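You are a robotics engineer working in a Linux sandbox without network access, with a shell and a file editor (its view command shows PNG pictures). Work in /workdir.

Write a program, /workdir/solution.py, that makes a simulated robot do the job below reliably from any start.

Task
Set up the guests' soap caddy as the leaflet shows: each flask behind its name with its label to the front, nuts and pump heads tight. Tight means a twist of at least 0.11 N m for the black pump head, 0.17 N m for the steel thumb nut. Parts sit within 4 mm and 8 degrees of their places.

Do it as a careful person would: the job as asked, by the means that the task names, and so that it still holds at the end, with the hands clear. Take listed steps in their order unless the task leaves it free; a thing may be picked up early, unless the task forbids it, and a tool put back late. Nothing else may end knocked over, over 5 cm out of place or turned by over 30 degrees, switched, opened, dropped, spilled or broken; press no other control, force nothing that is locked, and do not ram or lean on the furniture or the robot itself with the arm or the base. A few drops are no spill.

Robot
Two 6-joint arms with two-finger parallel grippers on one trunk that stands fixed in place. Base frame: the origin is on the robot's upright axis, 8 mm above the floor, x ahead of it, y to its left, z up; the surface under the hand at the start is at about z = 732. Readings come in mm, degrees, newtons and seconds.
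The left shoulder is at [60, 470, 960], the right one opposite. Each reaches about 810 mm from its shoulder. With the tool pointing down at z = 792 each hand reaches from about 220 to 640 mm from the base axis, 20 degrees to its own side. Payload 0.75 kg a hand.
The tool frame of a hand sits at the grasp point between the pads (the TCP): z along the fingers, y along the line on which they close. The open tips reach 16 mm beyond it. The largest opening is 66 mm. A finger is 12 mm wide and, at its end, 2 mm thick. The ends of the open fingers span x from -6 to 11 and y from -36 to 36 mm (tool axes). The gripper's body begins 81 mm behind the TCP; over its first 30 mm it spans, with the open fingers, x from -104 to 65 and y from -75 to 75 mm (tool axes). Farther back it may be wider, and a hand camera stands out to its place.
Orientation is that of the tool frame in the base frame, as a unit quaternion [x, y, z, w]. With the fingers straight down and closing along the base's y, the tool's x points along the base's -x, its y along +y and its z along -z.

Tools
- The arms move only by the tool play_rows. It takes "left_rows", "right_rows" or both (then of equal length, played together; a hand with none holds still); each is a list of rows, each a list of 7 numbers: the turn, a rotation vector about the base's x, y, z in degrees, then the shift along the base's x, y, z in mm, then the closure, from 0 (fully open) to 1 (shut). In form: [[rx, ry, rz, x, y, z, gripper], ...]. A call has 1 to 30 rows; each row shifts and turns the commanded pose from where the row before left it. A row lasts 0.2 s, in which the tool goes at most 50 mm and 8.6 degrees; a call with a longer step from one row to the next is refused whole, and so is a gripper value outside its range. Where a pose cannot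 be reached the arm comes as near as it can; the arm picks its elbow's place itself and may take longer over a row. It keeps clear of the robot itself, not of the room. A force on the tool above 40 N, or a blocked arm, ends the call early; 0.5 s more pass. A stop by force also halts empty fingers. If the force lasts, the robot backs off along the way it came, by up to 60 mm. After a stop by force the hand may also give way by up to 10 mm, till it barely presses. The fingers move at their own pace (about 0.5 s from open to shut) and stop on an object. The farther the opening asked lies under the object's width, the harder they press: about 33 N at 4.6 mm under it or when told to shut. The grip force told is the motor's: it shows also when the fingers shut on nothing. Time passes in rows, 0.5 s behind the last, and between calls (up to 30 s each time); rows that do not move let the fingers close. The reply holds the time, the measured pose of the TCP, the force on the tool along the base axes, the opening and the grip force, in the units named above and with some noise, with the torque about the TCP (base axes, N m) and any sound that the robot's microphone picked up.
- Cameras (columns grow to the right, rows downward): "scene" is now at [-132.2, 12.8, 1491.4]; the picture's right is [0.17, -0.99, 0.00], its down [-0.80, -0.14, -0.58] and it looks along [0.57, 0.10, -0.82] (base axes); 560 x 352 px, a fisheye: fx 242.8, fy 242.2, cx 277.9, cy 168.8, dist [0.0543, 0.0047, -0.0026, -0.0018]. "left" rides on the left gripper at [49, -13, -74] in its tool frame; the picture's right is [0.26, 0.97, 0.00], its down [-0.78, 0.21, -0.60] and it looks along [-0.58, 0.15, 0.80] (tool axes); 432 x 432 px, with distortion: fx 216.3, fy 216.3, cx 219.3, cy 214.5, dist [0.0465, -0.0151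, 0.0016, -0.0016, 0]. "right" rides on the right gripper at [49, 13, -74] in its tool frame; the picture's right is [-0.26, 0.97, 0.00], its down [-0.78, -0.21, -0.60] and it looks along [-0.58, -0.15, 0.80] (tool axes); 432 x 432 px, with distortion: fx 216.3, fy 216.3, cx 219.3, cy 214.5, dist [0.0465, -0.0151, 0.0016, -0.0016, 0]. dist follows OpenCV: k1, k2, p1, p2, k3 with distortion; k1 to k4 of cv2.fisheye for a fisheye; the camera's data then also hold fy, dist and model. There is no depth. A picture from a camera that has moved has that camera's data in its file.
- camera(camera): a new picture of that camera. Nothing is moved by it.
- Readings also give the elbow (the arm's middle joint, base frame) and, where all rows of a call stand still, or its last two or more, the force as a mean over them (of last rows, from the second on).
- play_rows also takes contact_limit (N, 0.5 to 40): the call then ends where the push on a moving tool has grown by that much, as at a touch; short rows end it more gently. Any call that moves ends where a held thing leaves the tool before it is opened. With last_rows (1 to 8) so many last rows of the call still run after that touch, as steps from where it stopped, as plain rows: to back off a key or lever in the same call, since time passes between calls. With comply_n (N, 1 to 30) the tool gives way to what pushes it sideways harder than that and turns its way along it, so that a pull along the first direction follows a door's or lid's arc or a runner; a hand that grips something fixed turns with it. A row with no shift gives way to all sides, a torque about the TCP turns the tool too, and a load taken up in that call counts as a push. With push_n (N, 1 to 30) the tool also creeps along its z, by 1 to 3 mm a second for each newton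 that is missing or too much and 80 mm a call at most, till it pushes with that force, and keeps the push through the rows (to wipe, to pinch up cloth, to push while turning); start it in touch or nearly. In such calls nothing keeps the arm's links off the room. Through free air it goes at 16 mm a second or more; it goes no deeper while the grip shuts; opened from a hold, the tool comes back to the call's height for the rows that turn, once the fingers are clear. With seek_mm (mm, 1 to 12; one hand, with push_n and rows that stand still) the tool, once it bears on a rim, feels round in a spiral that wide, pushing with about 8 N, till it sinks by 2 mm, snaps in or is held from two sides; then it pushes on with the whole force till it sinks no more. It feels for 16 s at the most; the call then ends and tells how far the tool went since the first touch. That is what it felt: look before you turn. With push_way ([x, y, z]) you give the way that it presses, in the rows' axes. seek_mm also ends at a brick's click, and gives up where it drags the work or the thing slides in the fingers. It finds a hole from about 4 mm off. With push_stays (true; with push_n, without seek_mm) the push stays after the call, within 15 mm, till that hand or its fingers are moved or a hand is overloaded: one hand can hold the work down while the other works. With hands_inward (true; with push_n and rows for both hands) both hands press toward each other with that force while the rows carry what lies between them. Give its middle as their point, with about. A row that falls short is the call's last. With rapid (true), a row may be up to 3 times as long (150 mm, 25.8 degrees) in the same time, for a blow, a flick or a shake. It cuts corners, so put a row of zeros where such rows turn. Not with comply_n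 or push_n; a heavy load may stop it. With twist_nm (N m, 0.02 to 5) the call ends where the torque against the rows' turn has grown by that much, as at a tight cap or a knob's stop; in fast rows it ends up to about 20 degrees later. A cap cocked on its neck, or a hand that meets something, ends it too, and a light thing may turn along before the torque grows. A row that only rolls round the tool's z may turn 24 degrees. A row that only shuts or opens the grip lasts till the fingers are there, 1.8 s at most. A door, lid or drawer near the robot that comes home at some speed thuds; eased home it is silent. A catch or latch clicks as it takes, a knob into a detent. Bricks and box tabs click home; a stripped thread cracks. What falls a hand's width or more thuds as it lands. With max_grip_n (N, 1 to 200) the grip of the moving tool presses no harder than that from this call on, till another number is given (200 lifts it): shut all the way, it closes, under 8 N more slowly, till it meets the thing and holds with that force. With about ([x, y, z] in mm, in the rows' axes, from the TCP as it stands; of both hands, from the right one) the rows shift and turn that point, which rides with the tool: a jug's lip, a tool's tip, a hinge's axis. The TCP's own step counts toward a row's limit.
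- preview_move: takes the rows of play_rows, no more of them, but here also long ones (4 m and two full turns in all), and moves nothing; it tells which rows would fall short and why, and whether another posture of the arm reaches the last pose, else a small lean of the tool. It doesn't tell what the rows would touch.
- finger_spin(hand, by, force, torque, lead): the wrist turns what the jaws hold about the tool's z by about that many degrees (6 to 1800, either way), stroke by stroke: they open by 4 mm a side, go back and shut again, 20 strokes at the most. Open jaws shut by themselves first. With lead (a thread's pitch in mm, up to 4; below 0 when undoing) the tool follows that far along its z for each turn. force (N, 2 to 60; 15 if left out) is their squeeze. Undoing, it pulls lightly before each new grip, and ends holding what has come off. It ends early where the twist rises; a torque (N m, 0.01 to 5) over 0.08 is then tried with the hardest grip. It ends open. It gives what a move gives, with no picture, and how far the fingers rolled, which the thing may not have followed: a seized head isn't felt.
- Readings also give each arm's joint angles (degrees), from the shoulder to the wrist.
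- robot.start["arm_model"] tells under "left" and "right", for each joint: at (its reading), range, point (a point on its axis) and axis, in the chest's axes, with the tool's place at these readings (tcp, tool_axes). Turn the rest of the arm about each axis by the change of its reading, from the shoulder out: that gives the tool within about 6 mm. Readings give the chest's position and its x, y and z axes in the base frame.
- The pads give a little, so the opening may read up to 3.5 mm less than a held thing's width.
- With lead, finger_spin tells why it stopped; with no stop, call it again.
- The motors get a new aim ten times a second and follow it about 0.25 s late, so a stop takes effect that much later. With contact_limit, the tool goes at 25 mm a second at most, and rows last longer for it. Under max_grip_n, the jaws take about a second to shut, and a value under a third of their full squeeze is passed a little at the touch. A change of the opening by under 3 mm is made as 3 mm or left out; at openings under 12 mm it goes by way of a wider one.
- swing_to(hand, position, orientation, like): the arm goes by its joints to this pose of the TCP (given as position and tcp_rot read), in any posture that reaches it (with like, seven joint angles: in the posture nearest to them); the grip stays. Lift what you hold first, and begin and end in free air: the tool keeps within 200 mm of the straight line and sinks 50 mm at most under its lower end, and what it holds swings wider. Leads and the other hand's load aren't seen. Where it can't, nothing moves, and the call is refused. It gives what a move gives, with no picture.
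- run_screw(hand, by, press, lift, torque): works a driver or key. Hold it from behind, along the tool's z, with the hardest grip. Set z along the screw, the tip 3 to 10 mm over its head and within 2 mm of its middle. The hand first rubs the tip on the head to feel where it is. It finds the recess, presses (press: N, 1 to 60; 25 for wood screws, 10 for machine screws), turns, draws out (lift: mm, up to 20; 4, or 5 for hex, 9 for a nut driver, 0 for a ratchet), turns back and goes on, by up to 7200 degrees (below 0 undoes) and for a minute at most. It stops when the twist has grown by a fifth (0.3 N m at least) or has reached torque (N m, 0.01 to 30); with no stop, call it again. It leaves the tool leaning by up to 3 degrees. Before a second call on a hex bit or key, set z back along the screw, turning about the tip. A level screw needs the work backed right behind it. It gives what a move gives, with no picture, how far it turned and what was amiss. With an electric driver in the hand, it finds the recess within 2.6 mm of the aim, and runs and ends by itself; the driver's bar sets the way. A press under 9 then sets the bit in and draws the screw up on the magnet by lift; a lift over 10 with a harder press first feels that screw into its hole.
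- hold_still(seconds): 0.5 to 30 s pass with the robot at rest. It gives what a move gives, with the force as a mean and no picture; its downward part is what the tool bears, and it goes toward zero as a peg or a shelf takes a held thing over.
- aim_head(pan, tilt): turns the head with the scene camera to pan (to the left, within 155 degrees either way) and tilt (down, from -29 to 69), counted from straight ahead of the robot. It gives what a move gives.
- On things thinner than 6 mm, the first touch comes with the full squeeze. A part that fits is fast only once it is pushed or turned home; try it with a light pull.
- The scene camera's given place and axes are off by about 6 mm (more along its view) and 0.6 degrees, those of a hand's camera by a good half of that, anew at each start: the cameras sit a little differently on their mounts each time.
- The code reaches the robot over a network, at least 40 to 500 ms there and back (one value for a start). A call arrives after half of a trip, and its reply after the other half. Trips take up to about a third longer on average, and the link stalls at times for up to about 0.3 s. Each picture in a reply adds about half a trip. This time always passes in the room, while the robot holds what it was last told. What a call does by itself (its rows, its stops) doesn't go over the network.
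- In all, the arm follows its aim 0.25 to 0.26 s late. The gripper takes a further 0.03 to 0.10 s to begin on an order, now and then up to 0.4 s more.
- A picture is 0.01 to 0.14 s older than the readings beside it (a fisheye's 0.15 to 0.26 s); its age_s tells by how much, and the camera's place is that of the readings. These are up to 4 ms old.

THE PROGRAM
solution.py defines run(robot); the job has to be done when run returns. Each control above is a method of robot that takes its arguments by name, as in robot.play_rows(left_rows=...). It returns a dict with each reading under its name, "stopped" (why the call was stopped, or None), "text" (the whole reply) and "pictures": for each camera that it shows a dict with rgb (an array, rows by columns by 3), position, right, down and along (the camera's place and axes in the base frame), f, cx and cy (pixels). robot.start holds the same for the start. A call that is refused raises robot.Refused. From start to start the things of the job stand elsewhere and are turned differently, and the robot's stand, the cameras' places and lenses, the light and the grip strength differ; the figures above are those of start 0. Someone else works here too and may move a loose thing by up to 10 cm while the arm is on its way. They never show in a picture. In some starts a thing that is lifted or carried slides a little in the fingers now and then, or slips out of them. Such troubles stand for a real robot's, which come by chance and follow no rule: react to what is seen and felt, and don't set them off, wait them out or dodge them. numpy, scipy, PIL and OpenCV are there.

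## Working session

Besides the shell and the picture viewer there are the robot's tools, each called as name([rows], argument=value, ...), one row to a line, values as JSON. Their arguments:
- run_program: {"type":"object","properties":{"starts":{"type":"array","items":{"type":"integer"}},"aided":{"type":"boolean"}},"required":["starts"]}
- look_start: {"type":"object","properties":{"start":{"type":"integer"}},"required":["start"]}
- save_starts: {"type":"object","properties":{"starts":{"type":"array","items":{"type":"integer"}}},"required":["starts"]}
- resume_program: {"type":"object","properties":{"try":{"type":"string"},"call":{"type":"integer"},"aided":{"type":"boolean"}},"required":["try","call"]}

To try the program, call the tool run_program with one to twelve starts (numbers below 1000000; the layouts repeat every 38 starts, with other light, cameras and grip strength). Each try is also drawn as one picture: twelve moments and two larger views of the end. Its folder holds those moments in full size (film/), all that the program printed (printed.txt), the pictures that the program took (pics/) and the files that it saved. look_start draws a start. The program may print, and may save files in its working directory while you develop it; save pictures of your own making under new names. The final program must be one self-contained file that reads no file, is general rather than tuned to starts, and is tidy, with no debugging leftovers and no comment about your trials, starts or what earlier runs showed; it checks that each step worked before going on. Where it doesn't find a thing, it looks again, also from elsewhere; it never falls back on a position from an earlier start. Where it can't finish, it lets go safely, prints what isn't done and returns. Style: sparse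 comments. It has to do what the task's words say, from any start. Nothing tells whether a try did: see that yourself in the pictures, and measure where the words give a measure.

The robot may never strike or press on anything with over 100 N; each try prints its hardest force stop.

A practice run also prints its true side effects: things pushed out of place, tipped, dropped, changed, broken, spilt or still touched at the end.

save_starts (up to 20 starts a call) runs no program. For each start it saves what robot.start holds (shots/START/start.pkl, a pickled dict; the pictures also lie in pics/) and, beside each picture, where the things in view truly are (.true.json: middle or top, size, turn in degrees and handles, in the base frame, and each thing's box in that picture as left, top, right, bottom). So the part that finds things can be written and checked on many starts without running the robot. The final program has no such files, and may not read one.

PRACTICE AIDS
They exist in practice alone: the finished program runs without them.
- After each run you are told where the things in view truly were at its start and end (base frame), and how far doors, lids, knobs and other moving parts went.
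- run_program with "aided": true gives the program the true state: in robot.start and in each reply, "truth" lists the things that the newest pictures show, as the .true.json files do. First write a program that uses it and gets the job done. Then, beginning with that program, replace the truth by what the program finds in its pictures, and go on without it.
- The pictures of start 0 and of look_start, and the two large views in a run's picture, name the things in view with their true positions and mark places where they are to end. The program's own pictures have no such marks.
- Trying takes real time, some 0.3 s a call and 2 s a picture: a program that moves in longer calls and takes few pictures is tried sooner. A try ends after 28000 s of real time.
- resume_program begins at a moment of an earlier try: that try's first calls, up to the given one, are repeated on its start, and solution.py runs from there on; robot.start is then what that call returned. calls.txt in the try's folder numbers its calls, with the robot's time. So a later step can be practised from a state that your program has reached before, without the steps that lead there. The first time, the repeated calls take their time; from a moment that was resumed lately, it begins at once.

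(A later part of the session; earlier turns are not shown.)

```bash
cd /workdir; cat src/70_skills.py
```

```text
# ---------------------------------------------------------------- handling the parts

class Worker(Finder):
    def __init__(self, robot):
        super().__init__(robot)
        self.grips, self.turned, self.shunned = {}, {}, []

    def held(self, name):
        """The grip in which a part is held now, if any."""
        hand = self.world.parent.get(name)
        return self.grips[hand]._replace(tool=inverse(self.world.local[name])) if hand in HANDS else None

    def has_hold(self, hand):
        width = self.grips[hand].handling.width
        return max(width / 2, width - 4) < self.arms[hand].opening < width + 4

    def watch(self, hand, name, points):
        """Brings a free hand's camera to where it sees most of the points. Tells whether it could."""
        views = ranked(self.vantages(hand, points, name))
        if views:
            self.arms[hand].open_to(FULL_OPENING)
            self.travel(hand, views[0][2])
        return bool(views)

    def see(self, camera, name, *others):
        """Takes a picture and fits the thing. Tells whether it is where it was thought; None if it is out of view."""
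        world, before = self.world, self.world.local[name]
        marks = [k for k in dict.fromkeys(("plate" if self.turned else "caddy", "stand", *others)) if k in world.local]
        picture, matches = self.look(camera, [k for k in marks if k != name] + [name])
        if others and (matches["whole"].score - 0.25) * matches["whole"].length < -20:
            raise Setback("the caddy is not where it was")
        if name in FLASKS and norm(step_between(before, world.local[name])[:3]) > 60:
            raise Setback(f"the label of the {name} is on another side")
        if name in PUMPS and world.parent[name] in FLASKS and self.find_nozzle(picture, name):
            raise Setback(f"the nozzle of the {name} has swung round")
        return fits(name, matches[name])

    def close_on(self, name, grip):
        arm = self.arms[grip.hand]
        arm.settle(self.world.pose(name) @ grip.tool, PAD, within=1, tries=5)
        self.grips[grip.hand] = grip
        if norm(arm.miss(self.world.pose(name) @ grip.tool, PAD)[3:]) > 8:
            raise Setback(f"the hand does not get to the {name}")
        arm.open_to(0)
        if not self.has_hold(grip.hand):
            raise Setback(f"the grip missed the {name}")

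    def grasp(self, name, grip, stages=(APPROACH - 10, 20, 0)):
        """Closes in on a part along the fingers, with a look before each stage."""
        world, arm = self.world, self.arms[grip.hand]
        arm.open_to(grip.handling.opening)
        self.travel(grip.hand, backed(world.pose(name) @ grip.tool, APPROACH))
        for distance in stages:
            world.loosen(name, (0, 0, 0.5, 1, 1, 0))
            if not self.see(grip.hand, name):
                raise Setback(f"the {name} is not where it was")
            arm.settle(backed(world.pose(name) @ grip.tool, distance), PAD, within=2, tries=3)
        if distance:
            arm.follow([backed(world.pose(name) @ grip.tool, distance * k / 3) for k in (2, 1, 0)], pace=10)
        self.close_on(name, grip)

    def withdraw(self, hand):
        """Opens the jaws and draws them back along the fingers, or upward where there is more room."""
        arm, opening, room = self.arms[hand], self.grips[hand].handling.opening, Room(self.world)
        arm.open_to(opening)
        ways = [[self.world.within_reach(hand, away(arm.tool, APPROACH * k / 4), FULL_SPAN) for k in (1, 2, 3, 4)]
                for away in (backed, raised)]
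        along, upward = (sum(room.crowding(bulk_for(opening), tool) for tool in way) for way in ways)
        if stopped := arm.follow(ways[int(upward + 1 < along)], pace=15):
            raise Setback(stopped)

    def take(self, name, hand, local):
        self.world.place(name, local, np.zeros(6), hand)
        self.world.loosen(name, vec(1.5, 2, 1.5, 1, 0.3, 1.5) * play_of(name))

    def pick(self, name, grip, aside):
        world, arm, holder = self.world, self.arms[grip.hand], self.world.parent[name]
        self.grasp(name, grip)
        self.handled.add(name)
        miss = apply(inverse(arm.tool) @ world.pose(name) @ grip.tool, PAD) - PAD
        self.take(name, grip.hand, shift(miss * vec(1, 0, 1)) @ inverse(grip.tool))
        start, lift = arm.tool, lift_from(holder, name)
        if holder in FLASKS or name in NUTS and holder == "caddy":
            self.swing(name, grip.hand, -3, -9, touching=True, pace=3)
        stopped = len(aside) > 1 and arm.follow([step @ start for step in aside], pace=6)
        stopped = stopped or arm.follow([raised(aside[-1] @ start, lift * k / 6) for k in range(1, 7)], pace=12)
        if stopped or not self.see(grip.hand, name):
            raise Setback(f"the {name} did not come along")

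    def carrying(self, name, holder, local, height=0.0):
        """The tool pose that has a held part at a height over a place, and the part's foot in the tool's frame."""
        grip = self.world.local[name]
        return raised(self.world.pose(holder) @ local @ inverse(grip), height), grip[:3, 3]

    def check_load(self, name, cameras, around=()):
        self.world.loosen(name, vec(0.2, 0.7, 0.2, 0.4, 0.05, 0.6) * play_of(name))
        seen = [self.see(camera, name, *around) for camera in cameras]
        if not self.has_hold(cameras[0]) or False in seen and True not in seen:
            raise Setback(f"the {name} is not in the hand as it was")

    def hover(self, name, holder, local, heights, cameras, around=()):
        """Brings a held part down over a place in stages, with looks in between."""
        arm = self.arms[cameras[0]]
        self.check_load(name, cameras, around)
        for height in heights:
            above = -arm.miss(*self.carrying(name, holder, local))[5]
            if above > height + 30:
                arm.follow([self.carrying(name, holder, local, k)[0] for k in np.linspace(above, height, 7)[1:]], pace=15)
            arm.settle(*self.carrying(name, holder, local, np.clip(above, height - 5, height)), within=1.5)
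            self.check_load(name, cameras, around)

    def put(self, name, hand, holder, local):
        world, arm, cameras = self.world, self.arms[hand], [hand]
        dipped = name == "dish" and holder == "caddy"
        start = local @ tipped(world.pose(holder) @ local, self.held(name), 0) if dipped else local
        self.travel(hand, self.carrying(name, holder, start, lift_from(holder, name))[0])
        if holder in ("table", "rest"):
            self.hover(name, holder, local, [14], cameras)
            arm.lower(*self.carrying(name, holder, local), entry=0, until=-4)
            self.trace("lowered", name, holder, local)
            height = -arm.miss(*self.carrying(name, holder, local))[5]
            if height > 8 + overhang(self.held(name)) * (name not in PUMPS):
                raise Setback(f"something is under the {name}")
            world.local[name] = inverse(arm.tool) @ raised(world.pose(name), -height)
            return
        lift, entry = HANDLING[kind(name)][3:5]
        rim = apply(world.pose(holder) @ local, CORNERS[name][::2] * vec(0.7, 0.7, 0))
        if name not in PUMPS and self.watch(other(hand), name, np.r_[rim + UP * (entry + 4), rim + UP * (lift + 9)]):
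            cameras.append(other(hand))
        around = [k for k in world.children("caddy") if k != "dish"] + ["caddy"]
        (self.nest if dipped else self.insert)(name, holder, local, cameras, around)

    def nest(self, name, holder, local, cameras, around):
        """Dips one corner of the dish into its recess and slides it home against the rim."""
        arm, seat = self.arms[cameras[0]], self.world.pose(holder) @ local
        start, *way = (local @ tipped(seat, self.held(name), offset) for offset in (-4.5, 0, 3.5))
        self.hover(name, holder, start, [20, 15], cameras, around)
        arm.lower(*self.carrying(name, holder, start), entry=6, until=-5)
        self.trace("lowered", name, holder, local)
        height = -arm.miss(*self.carrying(name, holder, start))[5]
        for aim in way:
            arm.follow([self.carrying(name, holder, aim, height - 1)[0]], pace=6, touching=True)
            self.trace("down", name, holder, local)

    def insert(self, name, holder, local, cameras, around):
        """Lowers a part into a seat. Where it catches, it is lifted and tried again a little to one side."""
        world, arm = self.world, self.arms[cameras[0]]
        lift, entry, inside = HANDLING[kind(name)][3:]
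        self.hover(name, holder, local, [lift - 8, 30, entry + 9] if name in PUMPS else [entry + 13, entry + 9], cameras, around)
        for k in range(10):
            aside = apply(spin(137.5 * k), (np.sqrt(k) * (2 if name in FLASKS else 1.1), 0, 0))
            aim = shift(aside) @ local @ spin(0.4 * wrap(k, 3))
            entered = arm.lower(*self.carrying(name, holder, aim), entry, inside)
            self.trace("lowered", name, holder, local)
            world.loosen("caddy", (0, 0, 0.4, 1, 1, 0))
            if entered and name == "plate":
                return self.shake_down(name, holder, aim)
            if entered:
                arm.seat(*self.carrying(name, holder, aim))
                self.check_load(name, cameras, around)
                self.trace("down", name, holder, local)
                if np.all(np.abs(step_between(local, world.pose(name, holder))[3:]) < (9, 9, 5)):
                    return
            arm.follow([self.carrying(name, holder, aim, entry + 13)[0]], pace=6)
            self.check_load(name, cameras, around)
            planner = Planner(world, name, self.held(name))
            if not planner.direct([Move(0, None, holder, local, True)], planner.first).grip:
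                raise Setback(f"the {name} has slid too far in the fingers")
        raise Setback(f"the {name} does not go into its place")

    def shake_down(self, name, holder, local):
        """Lets the plate slide the rest of the way, and nudges it to both sides in case an end has stayed on its stud."""
        arm = self.arms[self.world.parent[name]]
        arm.open_to(HANDLING[name].width + 5)
        for y in (4.5, -4.5, 6, -6, 0):
            arm.trim(*self.carrying(name, holder, local @ shift(0, y, 0)), pace=4)

    def leave_on(self, holder, name):
        self.world.attach(name, holder)
        self.world.loosen(name, (1, 1, 1.5, 1.5, 1.5, 1.5))
        if holder != "table":
            self.world.loosen(holder, vec(0, 0, 0.3, 0.7, 0.7, 0) * (3 if name == "dish" else 1))

    def let_go(self, name, holder):
        hand = self.world.parent[name]
        self.arms[hand].relax()
        self.leave_on(holder, name)
        self.withdraw(hand)

    def bring(self, name, seats):
        """Sets a part into one of its seats, changing grips on the way if need be, and keeps hold of it."""
        for _ in range(4):
            planner = Planner(self.world, name, self.held(name), self.shunned)
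            move = planner.best(seats)
            if not move.grip:
                raise Setback(f"no grip takes the {name} to its place")
            self.planned(name, move)
            self.shunned.append(move.grip[:3])
            self.park(other(move.grip.hand))
            if not self.held(name):
                self.pick(name, move.grip, planner.direct(planner.exits, [(0, move.grip)]).aside)
            self.put(name, move.grip.hand, move.holder, move.local)
            self.shunned.pop()
            if move.final:
                return
            self.let_go(name, move.holder)
            self.see(move.grip.hand, name)
        raise Setback(f"the {name} does not get to its place")

    def swing(self, name, hand, angle, sink=0.0, **options):
        """Turns a hand clockwise about a part's axis. Gives how far it went and why it stopped."""
        arm, axis = self.arms[hand], self.world.pose(name)[:3, 3]
        start = arm.tool
        path = [shift(axis - UP * sink * share) @ spin(-angle * share) @ shift(-axis) @ start
                for share in np.linspace(0, 1, int(abs(angle) / 7.6) + 2)[1:]]
        path = itertools.takewhile(lambda tool: self.world.joints_at(hand, tool)[2] > JOINT_LOW[2] - 8, path)
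        stopped = arm.follow(list(path) or [start], **options)
        return wrap(yaw_of(start @ inverse(arm.tool)) - angle / 2) + angle / 2, stopped

    def stroke(self, name, task, hand, angle, firmly=False):
        """Turns a gripped part along its thread. Tells whether it was felt to resist."""
        world, arm, thread = self.world, self.arms[hand], THREADS[kind(name)]
        turned, stopped = self.swing(name, hand, angle, thread.pitch * angle / 360, touching=True,
                                     pace=5 if firmly else 30, twist_nm=thread.firm if firmly else thread.snug)
        twist = arm.twist
        if firmly and name in NUTS and not stopped:
            # The pads slip on a snug nut; a quick roll of the wrist draws it up further than a slow one.
            stopped = arm.play([np.r_[23 * world.reading[hand][:3, 2], 0, 0, 0]], rapid=True)
            turned, twist = turned + 23, (twist + arm.twist) / 2
        self.turned[task.title] += turned
        self.stroked(name, task, hand, angle, firmly, turned, stopped, twist)
        sunk = thread.pitch * min(self.turned[task.title], thread.angle) / 360
        yaw = yaw_of(world.local[name]) - turned * (name in PUMPS) * (0.5 if firmly else 1)
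        doubt = (0.2, 0.2, 0.1 if name in NUTS else 7 if stopped or firmly else 3, 0.5, 0.5, 0.4)
        world.place(name, task.local @ shift(0, 0, -sunk) @ spin(yaw), doubt, task.holder)
        if name in PUMPS:
            world.loosen(task.holder, (0.1, 0.1, 0.5, 0.3, 0.3, 0))
        world.loosen("caddy", (0, 0, 0.2, 0.5, 0.5, 0))
        if stopped and "torque" not in stopped:
            raise Setback(stopped)
        return bool(stopped) or (twist > 0.105 and name in NUTS if firmly else twist > 0.17 + 0.04 * (name in PUMPS))

    def screw(self, name, task, grip=None):
        """Runs a part down its thread and tightens it. It may be in a grip already."""
        thread, resists, proofs = THREADS[kind(name)], False, 0
        if grip:
            self.stroke(name, task, grip.hand, max(best_stroke(self.world, name, [(0, grip)], 100)[1], 25))
        for count in range(110):
            left = thread.angle - self.turned[task.title]
            firmly = resists or left < 10
            grip, angle = self.grip_anew(name, grip, 40 if firmly else left, look=firmly or count % 2 == 0)
            resists = self.stroke(name, task, grip.hand, min(angle, 14) if firmly else angle, firmly)
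            proofs = proofs + 1 if firmly and resists else max(proofs - 1, 0)
            if proofs == (4 if name in NUTS else 2):
                return self.withdraw(grip.hand)
            if left < (-100 if name in NUTS else -35) and not proofs:
                self.turned[task.title] = thread.angle - 60
        raise Setback(f"the {name} does not get tight")

    def grip_anew(self, name, before, wanted, look):
        """Takes the best grip for the next stroke, a little higher than for carrying. Gives it and how far it can turn."""
        options = [(cost + 0.7 * bool(before and before.hand != grip.hand), grip._replace(tool=raised(grip.tool, 1.5)))
                   for cost, grip in ways_to_hold(name) if 0 <= grip.lean < 55]
        grip, angle = best_stroke(self.world, name, options, wanted)
        if angle < 10:
            raise Setback(f"no grip turns the {name}")
        if name in NUTS and before and before[:3] == grip[:3]:
            self.turn_back(name, grip, look)
        else:
            if before:
                self.withdraw(before.hand)
            self.park(other(grip.hand))
            self.grasp(name, grip, [APPROACH])
        return grip, angle

    def turn_back(self, name, grip, look):
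        """Opens the jaws and takes them round a nut to where their stroke starts."""
        world, arm = self.world, self.arms[grip.hand]
        arm.open_to(grip.handling.opening)
        rolled = arm.joints[5] - world.joints_at(grip.hand, world.pose(name) @ grip.tool)[5]
        gone = wrap(yaw_of(world.pose(name) @ grip.tool @ inverse(arm.tool)) - rolled) + rolled
        arm.follow([world.pose(name) @ spin(-k) @ grip.tool for k in np.linspace(gone, 0, int(abs(gone) / 7.6) + 2)[1:]])
        if look and self.see(grip.hand, "plate", name) is False:
            raise Setback("the plate is not where it was")
        self.close_on(name, grip)
```

```bash
cd /workdir; cat src/80_job.py; cat src/60_finder.py
```

```text
# ---------------------------------------------------------------- the job

ATTEMPTS = 6


class Job(Worker):
    def __init__(self, robot):
        super().__init__(robot)
        self.done, self.setbacks = {}, Counter()
        self.surveys, self.surveyed, self.unsure = 0, False, True

    def begin(self):
        for hand, arm in self.arms.items():
            arm.follow([self.world.within_reach(hand, raised(arm.tool, max(1060 - arm.tool[2, 3], 0)))])
            arm.drive(np.linspace(arm.joints, joints_for(hand, park_pose(hand)), 12)[1:])
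        self.call("aim_head", pan=0, tilt=50)
        for hand in HANDS:
            self.gauge_camera(hand)

    def survey(self):
        pictures = self.tour((0, 40, -30)[self.surveys % 3])
        self.surveys += 1
        self.take_stock(pictures, [*self.done.values(), *map(self.load, HANDS)])

    def miss(self, name, task):
        """How far a part is from its seat: tilt, yaw, sideways and upward."""
        pose = inverse(task.local) @ self.world.pose(name, task.holder)
        yaw = 0 if name in NUTS else min(abs(wrap(yaw_of(pose) - k)) for k in task.yaws)
        return vec(tilt_of(pose), yaw, norm(pose[:2, 3]), pose[2, 3])

    def part_for(self, task):
        """The part in the hand or on this seat, else one that stands near, else one that lies."""
        world = self.world
        begun = [k for step in STEPS for k in step if k.title in self.turned and k.title != task.title]
        names = [name for name in task.parts if name not in self.done.values() and not any(self.is_on(name, k) for k in begun)]
        known = [name for name in names if name in world.local and task.holder in world.local]
        name = min(known, default=names[0], key=lambda k: (
            not self.held(k), self.miss(k, task)[0] > 45, self.miss(k, task)[2]))
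        fallen = name in PUMPS or name in self.handled.intersection(NUTS)
        if fallen and known and world.parent[name] == "table":
            self.search(self.close_ups(apply(world.pose(name), CORNERS[name]), 4, name), name)
        elif name in PUMPS and not known and "stand" in world.local:
            self.search(self.close_ups(apply(world.pose("stand"), box(SLOTS, (-45, 0, 45), (25,))), 4), name)
        if name not in world.local or task.holder not in world.local:
            raise Setback(f"the {kind(name)} or its place is not to be seen")
        return name

    def is_on(self, name, task):
        return self.world.parent.get(name) == task.holder and self.miss(name, task)[2] < 10

    def perform(self, task):
        name, grip = self.part_for(task), None
        if name in FLASKS and not self.held(name):
            self.find_label(name)
        if not (self.is_on(name, task) and (task.title in self.turned or np.all(self.miss(name, task) < (4, 7, 3.5, 3)))):
            self.turned.pop(task.title, None)
            self.bring(name, seats_of(task))
            grip = self.held(name)
            if kind(name) not in THREADS:
                self.let_go(name, task.holder)
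        if kind(name) in THREADS:
            if grip:
                self.park(other(grip.hand))
            self.leave_on(task.holder, name)
            self.turned.setdefault(task.title, 0)
            self.screw(name, task, grip)
        self.inspect(name, task)
        self.done[task.title] = name

    def inspect(self, name, task):
        world, thread = self.world, THREADS.get(kind(name))
        sunk = thread.pitch * thread.angle / 360 if thread else 0
        yaw = yaw_of(world.pose(name, task.holder))
        seat = task.local @ shift(0, 0, -sunk) @ spin(yaw if thread else 90 * round(yaw / 90))
        world.place(name, seat, (0.4, 0.4, 2, 0.5, 0.5, 1.5) if thread else (1, 0.8, 2, 1.5, 1.5, 1.5), task.holder)
        top = apply(world.pose(name), CORNERS[name][1::2])
        if name in ASTRAY:
            guesses = [seat] + [seat @ astray for astray in ASTRAY[name]]
            seen = self.choose(self.close_ups(top, 3, name), name, task.holder, guesses, (0.4, 0.4, 0.6, 1.2, 1.2, 0.4))
        else:
            seen = any([self.see(hand, name) for hand in HANDS]) or self.weigh(self.close_ups(top, 2, name), name) > 0
        if not seen:
            raise Setback(f"the {name} is not in its place")
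        if name in FLASKS:
            self.find_label(name)
        self.trace("left", name, task.holder, task.local)
        if np.any(self.miss(name, task) > (5, 180 if thread else 7, 3.5, (5 if name in NUTS else 3) - sunk)):
            raise Setback(f"the {name} does not sit right")
        play = 1.2 if name in FLASKS else 0.5
        world.pin(name, task.holder, seat, (0.4, 0.4, FREE, play, play, 0.5))

    def regain(self, hand):
        """After a setback: takes a hand clear, with its part if it still has one that is not stuck."""
        world, arm, name = self.world, self.arms[hand], self.load(hand)
        arm.relax()
        if name and self.has_hold(hand):
            height = apply(world.pose(name, "table"), CORNERS[name])[:, 2].min()
            rise = np.clip(190 - height, 0, lift_from(None, name))
            if not arm.follow([world.within_reach(hand, raised(arm.tool, rise * k / 4), FULL_SPAN) for k in (1, 2, 3, 4)], pace=12):
                if self.find_in_hand(name, hand):
                    return
                self.set_down(name)
        if name:
            world.forget(name)
        if hand in self.grips and (name or Room(world).gaps(bulk_for(FULL_OPENING), arm.tool).min() < 25):
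            self.withdraw(hand)

    def find_in_hand(self, name, hand):
        """Finds out how far a part has swung between the pads. Tells whether it could."""
        world, pictures = self.world, [self.picture(hand)]
        if self.watch(other(hand), name, apply(world.pose(name), CORNERS[name])):
            pictures.append(self.picture(other(hand)))
        kept = world.state()
        swings = (0,) if name in NUTS else (0, -12, 12, -25, 25, -45, 45, -70, 70)
        guesses = [shift(PAD) @ turn(0, swing, 0) @ shift(-PAD) @ world.local[name] for swing in swings]
        found = self.choose(pictures, name, hand, guesses, vec(1.5, 5, 1.5, 4, 0.3, 4) * play_of(name))
        if found:
            world.labels.update(kept["labels"])
        else:
            world.restore(kept)
        return found

    def set_down(self, name):
        planner = Planner(self.world, name, self.held(name))
        places = some(planner.stops(), 200) + some(planner.free_spots(LYING["pump"] * (name in PUMPS)), 200)
        move = planner.direct(places, planner.first)
        if not move.grip:
            raise Setback(f"no place to set the {name} down")
        self.put(name, move.grip.hand, move.holder, move.local)
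        self.let_go(name, move.holder)

    def recover(self):
        """Takes stock anew, unless a part is still in hand and there was a survey last time."""
        for hand in HANDS:
            self.regain(hand)
        loads = [self.load(hand) for hand in HANDS if self.load(hand)]
        self.surveyed = not (loads and self.surveyed)
        if self.surveyed:
            for name in set(loads).difference(PUMPS):
                self.set_down(name)
            self.survey()

    def work(self):
        for step in STEPS:
            while waiting := [task for task in step if task.title not in self.done]:
                if all(self.setbacks[task.title] >= ATTEMPTS for task in waiting):
                    return
                self.attempt(waiting)

    def attempt(self, tasks):
        task = min(tasks, key=lambda task: self.setbacks[task.title])
        try:
            if self.unsure:
                self.recover()
                self.unsure = False
            task = min((task for task in tasks if self.setbacks[task.title] < ATTEMPTS), key=self.precedence)
            self.perform(task)
            self.finished(task)
        except (Setback, self.robot.Refused) as setback:
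            print(f"Setback at the {task.title}: {setback}")
            self.setbacks[task.title] += 1
            self.unsure = True

    def precedence(self, task):
        """A part in the hand comes first. Seats are filled from the side that is far from the loose parts."""
        world = self.world
        loose = [world.pose(name)[:3, 3] for name in world.things()
                 if kind(name) == kind(task.parts[0]) and name not in self.done.values()]
        far = norm((world.pose(task.holder) @ task.local)[:3, 3] - np.mean(loose, axis=0)) if loose and task.holder in world.local else 0
        return not any(map(self.held, task.parts)), self.setbacks[task.title] // 2, -far

    def lay_down(self, name):
        """Lowers a part on the spot until something bears it."""
        self.arms[self.world.parent[name]].play([vec(0, 0, 0, 0, 0, -12)] * 30, contact_limit=TOUCH + 3)
        self.let_go(name, "table")

    def finish(self):
        """Leaves both hands empty and clear of the work."""
        for release, hand in itertools.product((self.set_down, self.set_down, self.lay_down), HANDS):
            try:
                if release == self.set_down:
                    self.regain(hand)
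                if self.load(hand):
                    release(self.load(hand))
                self.park(hand)
            except (Setback, self.robot.Refused) as setback:
                print(setback)
        undone = [task.title for step in STEPS for task in step if task.title not in self.done]
        print("Not done: " + ", ".join(undone) if undone else "The caddy is set up.")


def run(robot):
    job = Job(robot)
    try:
        job.begin()
        job.work()
    finally:
        job.finish()
# ---------------------------------------------------------------- finding the things

BORNE_OUT = 0.09


# Where a hand takes its pictures of the table: x, y toward its own side, yaw outward and lean.
TOUR = [(430, 400, -70, 0), (380, 170, -20, 0), (280, 110, -10, -8), (380, 130, 55, 0)]
SEARCH_ORDER = ("caddy", *FLASKS, "plate", "dish", "leaflet", "stand", *PUMPS, *NUTS)


def attitudes(name):
    """Groups of ways in which a thing may rest over the table, the likelier first."""
    if name in PUMPS:
        return [LYING["pump"]]
    if name in FLASKS:
        return [[np.eye(4)], LYING["flask"][:1]]
    return [[np.eye(4)] + [shift(0, 0, REST_TOP)] * (name == "plate")]


def perches(name):
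    """The holes and seats in which a part may sit."""
    seats = [(task.holder, task.local) for step in STEPS for task in step if name in task.parts]
    return [("stand", shift(x, 0, STAND_TOP)) for x in SLOTS if name in PUMPS] + seats


class Finder(Rig):
    def __init__(self, robot):
        super().__init__(robot)
        self.handled = set()

    def views(self, pictures, tint):
        return [(picture, depth_map(picture, self.bodies(picture.camera), tint)) for picture in self.recalled(pictures)]

    def weigh(self, pictures, name):
        """Fits a thing to earlier pictures, the most telling first, and tells how strongly they bear it out."""
        matches = [self.match(picture, name) for picture in self.recalled(pictures)]
        order = ranked((-support(match), picture) for match, picture in zip(matches, pictures) if match.length > 20)
        if order and order[0][0] < 0:
            matches = [self.fit(picture, name, lenient=False) for picture in self.recalled(k for _, k in order)]
        return sum(map(support, matches)) / (sum(match.length ** 0.5 for match in matches) + 8)

    def choose(self, pictures, name, holder, guesses, doubt):
        """Settles on the pose that the pictures bear out best, if they bear one out."""
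        world = self.world
        world.forget(name)
        before = world.state()

        def trial(local):
            world.place(name, local, np.zeros(6), holder)
            world.loosen(name, doubt)
            result = (self.weigh(pictures, name), world.local[name], world.state())
            self.tried(name, result[0])
            world.restore(before)
            return result

        results = sorted(map(trial, guesses), key=lambda result: -result[0])
        results += [trial(local) for score, local, _ in results[:2] if score > max(results[0][0] - 0.05, 0)]
        score, _, state = max(results, key=lambda result: result[0], default=(0, None, None))
        # Any two long edges, such as those of the empty recess, look somewhat like the dish.
        found = score > BORNE_OUT * (2 if name == "dish" and holder not in HANDS else 1)
        if found:
            world.restore(state)
        return found

    def search(self, pictures, name):
        world = self.world
        world.forget(name)
        for holder, local in perches(name):
            guesses = [local @ spin(yaw) for yaw in range(0, 360, 60 if name in PUMPS else 360)]
            doubt = (1, 1, 20 if name in PUMPS else 2, 1.5, 1.5, 0.5 if holder == "stand" else 3)
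            if (holder in world.local and (holder == "stand" or name in self.handled)
                    and vacant(world, world.pose(holder) @ local) and self.choose(pictures, name, holder, guesses, doubt)):
                return True
        # The hands' cameras are known well enough for a search only after they have seen something.
        views = self.views(pictures if world.things() else pictures[:1], tint_of(name))
        for group in attitudes(name):
            table, lying = world.pose("table"), tilt_of(group[0]) > 5
            doubt = (6, 6, 10, 5, 5, 4) if lying else (0, 0, 10 if name in FLASKS else 3, 5, 5, 0.1)
            found = [(score, local) for attitude in group
                     for score, local in likely_poses(views, table[2, 3], world.table_edge, name, attitude, 5)
                     if vacant(world, table @ local, "rest")]
            guesses = [local for score, local in found if score > (0.4 if lying else 0.7) * max(k for k, _ in found)]
            if name in self.handled.intersection(NUTS):
                guesses, doubt = [local @ k for local in guesses[:3] for k in TUMBLED_NUT], (0, 0, 12, 4, 4, 0.1)
            if self.choose(pictures, name, "table", guesses, doubt if world.things() else (0, 0, 4, 25, 15, 0.1)):
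                if name in PUMPS:
                    self.choose(pictures, name, "table", [world.local[name] @ spin(k) for k in range(0, 360, 45)], doubt)
                elif name in self.handled & {"dish", "plate"}:
                    level = shift(*world.local[name][:2, 3], 0) @ spin(yaw_of(world.local[name]))
                    self.choose(pictures, name, "table", [world.local[name]] + [level @ k for k in PROPPED], (3, 3, 2, 3, 3, 3))
                elif name == "plate" and "rest" not in world.local and world.local[name][2, 3] > REST_TOP / 2:
                    world.place("rest", shift(0, 0, -REST_TOP), (0.1, 0.1, 1, 2, 2, 0.1), name)
                    world.attach("rest", "table")
                return name in world.local
        return False

    def tour(self, offset):
        """Pictures of the whole table."""
        self.park(*HANDS)
        pictures = [self.picture("scene")]
        for hand, side in SIDE.items():
            if not self.load(hand):
                self.arms[hand].open_to(FULL_OPENING)
            for x, y, yaw, lean in TOUR:
                view = shift(x - offset, (y + offset) * side, 1070) @ spin((yaw - offset / 2) * side) @ turn(0, -lean, 0)
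                self.travel(hand, self.world.within_reach(hand, view @ DOWNWARD))
                pictures.append(self.picture(hand))
            self.park(hand)
            pictures.append(self.picture(hand))
        return pictures

    def take_stock(self, pictures, trusted=()):
        """Checks the known things against the pictures and searches them for the others."""
        world = self.world
        for name in SEARCH_ORDER:
            if name in world.local and name not in trusted:
                world.loosen(name, (0, 0, 2, 3, 3, 0))
                before = world.state()
                if self.weigh(pictures, name) < (0 if world.children(name) else BORNE_OUT):
                    world.restore(before)
                    world.forget(name)
        for name in SEARCH_ORDER:
            if name in ("caddy", "plate") and not self.handled:
                world.table_edge = table_edge(self.views(pictures, "bare"), world.pose("table")[2, 3])
            if name not in world.local:
                self.search(pictures, name)

    def close_ups(self, points, count, subject=None):
        """Pictures of the points from several sides."""
        self.park(*HANDS)
        options, pictures = [view for hand in HANDS for view in self.vantages(hand, points, subject)], []
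        while options and len(pictures) < count:
            _, hand, tool, way = ranked(options)[0]
            self.park(other(hand))
            self.arms[hand].open_to(FULL_OPENING)
            self.travel(hand, tool)
            pictures.append(self.look(hand, [name for name in ("caddy", "stand") if name in self.world.local])[0])
            options = [view for view in options if view[3] @ way < 0.82]
        return pictures

    def find_nozzle(self, picture, pump):
        """Corrects a pump's yaw if its nozzle is plainly elsewhere. Tells whether it was."""
        solids, others, doubt = SHAPES[pump], self.bodies(picture.camera, pump)[1:], vec(0.2, 0.2, 6, 0.5, 0.5, 0.5)
        poses = [self.world.pose(pump) @ spin(yaw) for yaw in range(0, 360, 20)]
        matches = (Match(picture, [(solids[3:5], k), (solids[:3], k)] + others, k, np.diag(doubt ** 2)) for k in poses)
        if support(next(matches)) > -0.3 or support(best := max(matches, key=support)) < 1.8:
            return False
        self.world.local[pump] = self.world.local[pump] @ spin(yaw_of(inverse(poses[0]) @ best.pose))
        return True

    def find_label(self, flask):
        """Looks at a flask from the side until only one of its faces can have the label."""
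        for _ in range(3):
            signs, options = self.world.labels.get(flask, np.zeros(4)), []
            faces = np.nonzero(signs > signs[0] - 0.6)[0]
            for face, hand in itertools.product(faces, HANDS) if len(faces) > 1 else ():
                pose = self.world.pose(flask) @ spin(90 * face)
                views = self.vantages(hand, apply(pose, box(11, (-23,), (55, 72, 90))), flask)
                options += [view for view in views if view[3] @ pose[:3, 1] > 0.33]
            if not options:
                return len(faces) == 1
            _, hand, tool, _ = ranked(options)[0]
            self.park(other(hand))
            self.travel(hand, tool)
            self.look(hand, ["caddy", flask])
        return False
```

```bash
cd /workdir; cat src/10_geometry.py src/20_solids.py src/25_parts.py
```

```text
"""Sets up the soap caddy: drip dish, flasks, lock plate, thumb nuts, pump heads.

Solid models of the parts are fitted to the edges in the pictures. One Kalman filter holds the
places of the parts and the errors of arms and cameras, and the hands are steered by it.
Lengths are in mm, angles in degrees, poses are 4 x 4 matrices.
"""
import copy
import functools
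import itertools
from collections import Counter, namedtuple

import cv2
import numpy as np
from scipy.sparse.csgraph import dijkstra
from scipy.spatial import ConvexHull, cKDTree
from scipy.spatial.transform import Rotation

HANDS = ("left", "right")
RAD = np.pi / 180
BLOCKED = 1e3
norm = np.linalg.norm


# ---------------------------------------------------------------- poses and kinematics

def vec(*numbers):
    return np.array(numbers, float)


UP = vec(0, 0, 1)
DOWNWARD = np.diag([-1.0, 1.0, -1.0, 1.0])


def unit(v):
    return v / (norm(v, axis=-1, keepdims=True) + 1e-12)


def wrap(angle, period=360):
    return (angle + period / 2) % period - period / 2


def shift(*xyz):
    pose = np.eye(4)
    pose[:3, 3] = np.ravel(xyz)
    return pose


def turn(*rotvec):
    pose = np.eye(4)
    pose[:3, :3] = cv2.Rodrigues(np.ravel(rotvec) * RAD)[0]
    return pose


def spin(angle):
    return turn(0, 0, angle)


def inverse(pose):
    result = np.eye(4)
    result[:3, :3] = pose[:3, :3].T
    result[:3, 3] = -pose[:3, 3] @ pose[:3, :3]
    return result


def apply(pose, points):
    return np.asarray(points) @ pose[:3, :3].T + pose[:3, 3]


def rotvec_of(pose):
    return Rotation.from_matrix(pose[:3, :3]).as_rotvec(degrees=True)


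def heading(v):
    return np.arctan2(v[1], v[0]) / RAD


def yaw_of(pose):
    return heading(pose[:3, 0])


def tilt_of(pose):
    return np.arccos(np.clip(pose[2, 2], -1, 1)) / RAD


def nudged(pose, step):
    """The pose turned about its own origin by step[:3] and shifted by step[3:], in outer axes."""
    result = turn(step[:3]) @ pose
    result[:3, 3] = pose[:3, 3] + step[3:]
    return result


def step_between(start, end):
    return np.r_[rotvec_of(end[:3, :3] @ start[:3, :3].T), end[:3, 3] - start[:3, 3]]


def raised(pose, height):
    return shift(0, 0, height) @ pose


def twists(origin, axes=np.eye(3)):
    """Base-frame twists of turns about the axes through the origin and of shifts along them."""
    result = np.zeros((6, 6))
    result[:3, :3] = axes * RAD
    result[3:, :3] = np.cross(origin, axes.T).T * RAD
    result[3:, 3:] = axes
    return result


SHOULDER = {"left": vec(60, 470, 960), "right": vec(60, -470, 960)}
SIDE = {"left": 1, "right": -1}
UPPER_ARM, FOREARM, FULL_SPAN, HAND_LENGTH, ELBOW_BEND = 305.9, 300.0, 602, 199.7, 11.3
JOINT_LOW, JOINT_HIGH = vec(-150, -95, 32, -165, 15, -167), vec(150, 67, 165, 165, 121, 167)


def joints_for(hand, pose):
    """The six joint angles (signs as on the right arm) for one or many tool poses, or the nearest to them."""
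    wrist = pose[..., :3, 3] - pose[..., :3, 2] * HAND_LENGTH - SHOULDER[hand]
    (x, y, z), rows = wrist.T, pose[..., :3, :3].T.swapaxes(0, 1)
    span = np.clip(norm(wrist, axis=-1), 60, UPPER_ARM + FOREARM - 0.1)
    waist, slope = np.arctan2(y, x), np.arctan2(np.hypot(x, y), z)
    upper = slope - np.arccos((UPPER_ARM ** 2 + span ** 2 - FOREARM ** 2) / (2 * UPPER_ARM * span))
    fore = slope + np.arccos((FOREARM ** 2 + span ** 2 - UPPER_ARM ** 2) / (2 * FOREARM * span))
    outward, across = np.cos(waist) * rows[0] + np.sin(waist) * rows[1], np.cos(waist) * rows[1] - np.sin(waist) * rows[0]
    under, along = np.cos(fore) * outward - np.sin(fore) * rows[2], np.sin(fore) * outward + np.cos(fore) * rows[2]
    return np.array([waist, upper - ELBOW_BEND * RAD, fore - upper + ELBOW_BEND * RAD, np.arctan2(across[2], under[2]),
                     np.arccos(np.clip(along[2], -1, 1)), np.arctan2(along[1], -along[0])]).T / RAD


def arm_frames(hand, q):
    """Frames of the six joints, then the tool's."""
    waist = shift(SHOULDER[hand]) @ spin(q[0])
    upper = waist @ turn(0, q[1] + ELBOW_BEND, 0)
    elbow = upper @ shift(0, 0, UPPER_ARM) @ turn(0, q[2] - ELBOW_BEND, 0)
    fore = elbow @ shift(0, 0, FOREARM) @ spin(q[3])
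    wrist = fore @ turn(0, q[4], 0)
    roll = wrist @ spin(q[5])
    return waist, upper, elbow, fore, wrist, roll, roll @ shift(0, 0, HAND_LENGTH)


def joint_twists(frames):
    axes = np.array([frame[:3, k] for frame, k in zip(frames, (2, 1, 1, 2, 1, 2))])
    points = np.array([frame[:3, 3] for frame in frames[:6]])
    return np.hstack([axes, np.cross(points, axes)]).T * RAD
# ---------------------------------------------------------------- solid models

# Brightness range against the table's, then blueness and greenness.
FINISH = {
    "table": (0.6, 1.1, 0, 0),
    "black": (0.0, 0.15, 0, 0),
    "black top": (0.16, 0.5, 0, 0),
    "steel": (0.51, 2.0, -0.2, 0),
    "silver": (0.3, 2.0, -0.2, 0),
    "knurl": (0.2, 0.59, -0.1, 0),
    "post": (0.2, 0.59, 0, 0),
    "grey": (0.55, 1.6, -0.2, 0),
    "label": (0.7, 1.6, -0.3, 0),
    "paper": (1.11, 2.0, -0.2, 0),
    "teal": (0.1, 0.58, 0.5, 0.35),
    "pink": (0.3, 1.0, -0.5, -0.25),
    "orange": (0.3, 1.0, -1.0, 0),
}
FINISHES = list(FINISH)
TONES = np.array(list(FINISH.values()))
# Weights of brightness, blueness and greenness, and a bias.
TINTS = {"black": (-4, 0, 0, 2.2), "bare": (1.5, 15, 0, 0.1),
         "teal": (0, 0, 12.5, -0.75), "pink": (0, 6, -25, -0.25), "orange": (0, -5, 7.5, -1.6)}


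class Solid:
    """A convex body, less some convex holes that open to its outside."""

    def __init__(self, points, finish="black", holes=(), drawn=True, top=None):
        self.points, self.holes, self.drawn = np.asarray(points, float), holes, drawn
        self.finish, self.top = FINISHES.index(finish), FINISHES.index(top or finish)
        hull = ConvexHull(self.points)
        self.planes = np.unique(hull.equations.round(5), axis=0)
        self.middle = (self.points.min(0) + self.points.max(0)) / 2
        self.radius = norm(self.points - self.middle, axis=1).max()
        face, corner = np.nonzero(hull.neighbors > np.arange(len(hull.neighbors))[:, None])
        sides = hull.equations[np.c_[face, hull.neighbors[face, corner]]]
        ends = np.c_[hull.simplices[face, (corner + 1) % 3], hull.simplices[face, (corner + 2) % 3]]
        bend = np.sum(sides[:, 0, :3] * sides[:, 1, :3], axis=1)
        real = bend < 0.9999
        self.sides, self.ends, self.sharp = sides[real], self.points[ends[real]], bend[real] < 0.6

    def edges(self, eye):
        facing = self.sides[..., :3] @ eye + self.sides[..., 3] > 0
        seen = (facing[:, 0] != facing[:, 1]) | (self.sharp & facing[:, 0])
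        return np.concatenate([self.ends[seen]] + [hole.ends[hole.sharp] for hole in self.holes])

    def passage(self, eye, rays):
        """Where rays enter and leave, and through which faces."""
        slope = rays @ self.planes[:, :3].T
        reach = -(self.planes[:, :3] @ eye + self.planes[:, 3]) / (slope + 1e-12)
        entries, exits = np.where(slope < 0, reach, 0), np.where(slope >= 0, reach, np.inf)
        return entries.max(1), exits.min(1), entries.argmax(1), exits.argmin(1)

    def hit(self, eye, rays):
        """Distance along each ray, and the surface's normal there."""
        near, far, face, _ = self.passage(eye, rays)
        normal = self.planes[face, :3]
        for hole in self.holes:
            start, end, _, wall = hole.passage(eye, rays)
            through = (start < near + 0.02) & (end > near)
            near[through], normal[through] = end[through], -hole.planes[wall[through], :3]
        return np.where(near < far - 0.02, near, np.inf), normal


def box(x, y, z):
    """Corner points; x and y are ranges or half widths."""
    return np.array(list(itertools.product(*[(-k, k) if np.isscalar(k) else k for k in (x, y, z)])), float)


def lathe(profile, x=0.0, y=0.0, sides=20):
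    """Points of a body of revolution from (radius, height) pairs."""
    angles = np.arange(sides) * 2 * np.pi / sides
    grow = 2 / (1 + np.cos(np.pi / sides))
    return np.array([(x + grow * r * np.cos(a), y + grow * r * np.sin(a), z) for r, z in profile for a in angles])


def rounded(half_x, half_y, profile):
    """Points of a rectangle that is widened by (radius, height) pairs."""
    return np.array([(sx * (half_x + r * np.cos(a)), sy * (half_y + r * np.sin(a)), z)
                     for r, z in profile for a in np.linspace(0, np.pi / 2, 4) for sx in (-1, 1) for sy in (-1, 1)])


def enclosed(solids, pose, points):
    own = apply(inverse(pose), points)
    return np.any([(own @ solid.planes[:, :3].T + solid.planes[:, 3]).max(-1) < 0 for solid in solids], axis=0)


def cast(bodies, eye, rays):
    """For rays from the eye into (solids, pose) bodies: distance, finish and number of the body hit."""
    depth, finish, owner = np.full(len(rays), np.inf), np.zeros(len(rays), int), np.full(len(rays), -1)
    for number, (solids, pose) in enumerate(bodies):
        local_eye, local_rays = apply(inverse(pose), eye), rays @ pose[:3, :3]
        for solid in solids:
            offset = solid.middle - local_eye
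            close = np.nonzero((local_rays @ offset) ** 2 > offset @ offset - solid.radius ** 2)[0]
            if len(close):
                reach, normal = solid.hit(local_eye, local_rays[close])
                nearer = reach < depth[close]
                close = close[nearer]
                depth[close], owner[close] = reach[nearer], number
                finish[close] = np.where(normal[nearer] @ pose[2, :3] > 0.8, solid.top, solid.finish)
    return depth, finish, owner
# ---------------------------------------------------------------- the parts
# In each part's own frame x runs along its length, -y is its front and z is up.

COLOURS = ("teal", "pink", "orange")
FLASKS = tuple(colour + " flask" for colour in COLOURS)
NUTS = ("first nut", "second nut")
PUMPS = ("first pump", "second pump", "third pump")
SLOTS, POSTS, ROW = (-62, 0, 62), (-112, 112), 25.25
BASE, FLOOR, RIM_TOP, POCKET_TOP, POST_TOP, STUD_TOP = 8, 10, 15.5, 44.3, 131, 146
FLASK_TOP, PLATE_TOP, NUT_TOP, REST_TOP, STAND_TOP = 142, 6, 16, 14, 114

# start: height at which it takes; angle: from there until it is snug; snug, firm: twists in N m that end a stroke.
Thread = namedtuple("Thread", "start pitch angle snug firm")
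THREADS = {"nut": Thread(143, 1, 2180, 0.1, 0.25), "pump": Thread(134, 3, 720, 0.12, 0.2)}

# The leaflet's steps; within a step the order is free. yaws: the ways in which a part may face.
Task = namedtuple("Task", "title parts holder local yaws")
STEPS = [[Task("drip dish", ["dish"], "caddy", shift(0, -31.1, FLOOR), (0, 180))],
         [Task(flask, [flask], "caddy", shift(x, ROW, FLOOR), (0,)) for flask, x in zip(FLASKS, SLOTS)],
         [Task("lock plate", ["plate"], "caddy", shift(0, ROW, POST_TOP), (0, 180))],
         [Task(side + " thumb nut", NUTS, "caddy", shift(x, ROW, THREADS["nut"].start), range(0, 360, 30))
          for side, x in zip(HANDS, POSTS)],
         [Task("pump head on the " + flask, PUMPS, flask, shift(0, 0, THREADS["pump"].start), (3,)) for flask in FLASKS]]


def caddy_solids():
    def walls(outer, inner, height):
        return Solid(box(*outer, (1, height)), holes=[Solid(box(*inner, (1, height)))], top="black top")

    solids = [Solid(box(126, 55, (0, BASE))), walls((89.5, (-54, -8)), (86.5, (-51, -11.3)), RIM_TOP)]
    for x, colour in zip(SLOTS, COLOURS):
        solids.append(walls(*[((x - k, x + k), (ROW - k, ROW + k)) for k in (26.6, 24.6)], POCKET_TOP))
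        solids.append(Solid(box((x - 23.5, x + 23.5), (ROW - 26.8, ROW - 26.6), (36, 43.3)), colour, drawn=False))
    for x in POSTS:
        solids.append(Solid(lathe([(6.1, 1), (6.1, POST_TOP - 0.7)], x, ROW), "post", top="silver"))
        solids.append(Solid(lathe([(2.6, POST_TOP - 3), (2.6, STUD_TOP)], x, ROW, 12), "post", top="silver"))
    return solids


def flask_solids(colour):
    body = np.r_[rounded(16, 16, [(4.5, 0), (6.5, 3), (6.5, 111), (5.2, 115)]), rounded(8, 8, [(5, 121.5)])]
    return [Solid(body, colour),
            Solid(lathe([(11.9, 119), (11.9, FLASK_TOP - 0.3)]), colour),
            Solid(lathe([(9, FLASK_TOP - 3), (9, FLASK_TOP - 0.1)])),
            Solid(box(17.6, (-22.7, -20), (44, 100)), "label")]


def pump_solids():
    ring = lathe([(2.8, 0)], sides=8)[:, [0, 2, 1]]
    knee = ring + [0, -23.3, 42.3]
    return [Solid(lathe([(15.9, 0), (15.9, 14.2), (5, 24)])),
            Solid(lathe([(3.6, 22), (3.6, 39)], sides=10)),
            Solid(lathe([(10.4, 37.3), (10.4, 46.2), (8.9, 47.7)])),
            Solid(np.r_[ring + [0, -5, 42.8], knee]),
            Solid(np.r_[knee, apply(turn(45, 0, 0), 0.85 * ring) + [0, -28.2, 38.6]]),
            Solid(lathe([(2.1, -98), (2.1, 0)], sides=8), "grey")]


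def finger_solids():
    """The finger on the tool's +y side when the jaws are shut."""
    knuckle = box((-22.2, 20.3), (6, 24.8), (-39.8,))
    bulge = [(16.8 + 10.3 * np.cos(a), y, -49 + 10.3 * np.sin(a))
             for a in np.linspace(-np.pi / 2, np.pi / 4, 6) for y in (7.8, 26.2)]
    return [Solid(np.r_[box((-1, 8.6), (0.4, 0.6), (16.3,)), knuckle]),
            Solid(np.r_[knuckle, box((-27.8,), (7.8, 26.3), (-56.6,)), bulge], drawn=False),
            Solid(box((-17.9, 18.8), (7.8, 26.3), (-71.7, -56.6)), drawn=False)]


SHAPES = {
    "caddy": caddy_solids(),
    "dish": [Solid(rounded(80, 13, [(3, 0), (5, 2), (5, 13.5)]), "table", top="steel")],
    "plate": [Solid(box(124, 21.1, (0, PLATE_TOP)), "table", top="silver", holes=[
        Solid(lathe([(r, 0), (r, PLATE_TOP)], x)) for r, places in ((13.5, SLOTS), (3.7, POSTS)) for x in places])],
    "rest": [Solid(box((x - 5, x + 5), 26, (0, REST_TOP - 0.5)), "table") for x in (-90, 90)]
    + [Solid(box(86, 6, (0, 4)), "table")],
    "stand": [Solid(box(95, 40, (0, 5)), "grey"), Solid(box(89, 15.3, (106, STAND_TOP)), "grey"),
              Solid(box((-89, -84), 15, (1, 108)), "grey"), Solid(box((84, 89), 15, (1, 108)), "grey")],
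    "leaflet": [Solid(np.r_[box(210, (-96.5, -93), (3,)), box(210, (57, 60), (265,))], "paper"),
                Solid(np.r_[box(200, (-90, 96.5), (0,)), box(200, (55,), (250,))], "grey", drawn=False)],
    **{flask: flask_solids(colour) for flask, colour in zip(FLASKS, COLOURS)},
    **dict.fromkeys(NUTS, [Solid(lathe([(11.5, 5), (11.5, 14.4)]), "knurl"), Solid(lathe([(7.3, 0), (7.3, 5.5)]), "knurl"),
                           Solid(lathe([(11.5, 14.4), (10.3, NUT_TOP)]), "post", top="silver")]),
    **dict.fromkeys(PUMPS, pump_solids()),
}
LYING = {"pump": [shift(0, 0, 18) @ turn(0, 99, 0) @ spin(roll) for roll in (20, 160)],
         "flask": [shift(0, 0, 22.5) @ turn(0, 90, 0) @ spin(roll) for roll in range(0, 360, 90)],
         "nut": [shift(-10, 0, 11.5) @ turn(0, 90, 0)]}
TUMBLED_NUT = [np.eye(4), shift(0, 0, NUT_TOP) @ turn(180, 0, 0)] + [spin(k) @ LYING["nut"][0] for k in range(0, 360, 45)]
# How a part lies over its seat when a side or an end has stayed on the rim or on a stud.
ASTRAY = {"dish": [shift(0, y, 2.75) @ turn(9 * np.sign(y), 0, 0) for y in (-8, -4, 4, 8)]
          + [shift(x, 0, 2.75) @ turn(0, -1.9 * np.sign(x), 0) for x in (-14, -7, 7, 14)],
          "plate": [shift(0, 0, 7.5) @ turn(0, pitch, 0) for pitch in (-3.8, 3.8)] + [shift(0, 0, 15)]}
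# How a flat part lies over the table when it has fallen with one side on something.
PROPPED = [shift(0, 0, 0.35 * abs(roll)) @ turn(roll, 0, 0) for roll in (-24, -12, 12, 24)]
FINGERS = {side: [Solid(s.points * [1, side, 1], drawn=s.drawn) for s in finger_solids()] for side in (-1, 1)}
HAND = [Solid(box(22, 75, (-108, -79))), Solid(box((-38, 24), 27, (-130, -81))),
        Solid(lathe([(44, -230), (44, -128)], sides=8)), Solid(box((-106, -35), 23, (-135, -100))),
        Solid(np.r_[box((20, 65), 28, (-111, -81)), box((42, 56), 22, (-72,))])]
LINK = [Solid(box(35, 35, (-30, 330)))]
PLATFORM = [Solid(box((-200, 175), 610, (770, 834)))]
CAMERA_MOUNT = {"left": shift(48.3, -12.55, -74.45) @ turn(-31.2, -23.98, 72.4),
                "right": shift(49.5, 13.3, -73.35) @ turn(-25.72, -33.3, 100.8)}
FULL_OPENING = 66
PAD = vec(3.5, 0, 8)


def finger_bodies(tool, opening):
    return [(solids, tool @ shift(0, side * opening / 2, 0)) for side, solids in FINGERS.items()]
```

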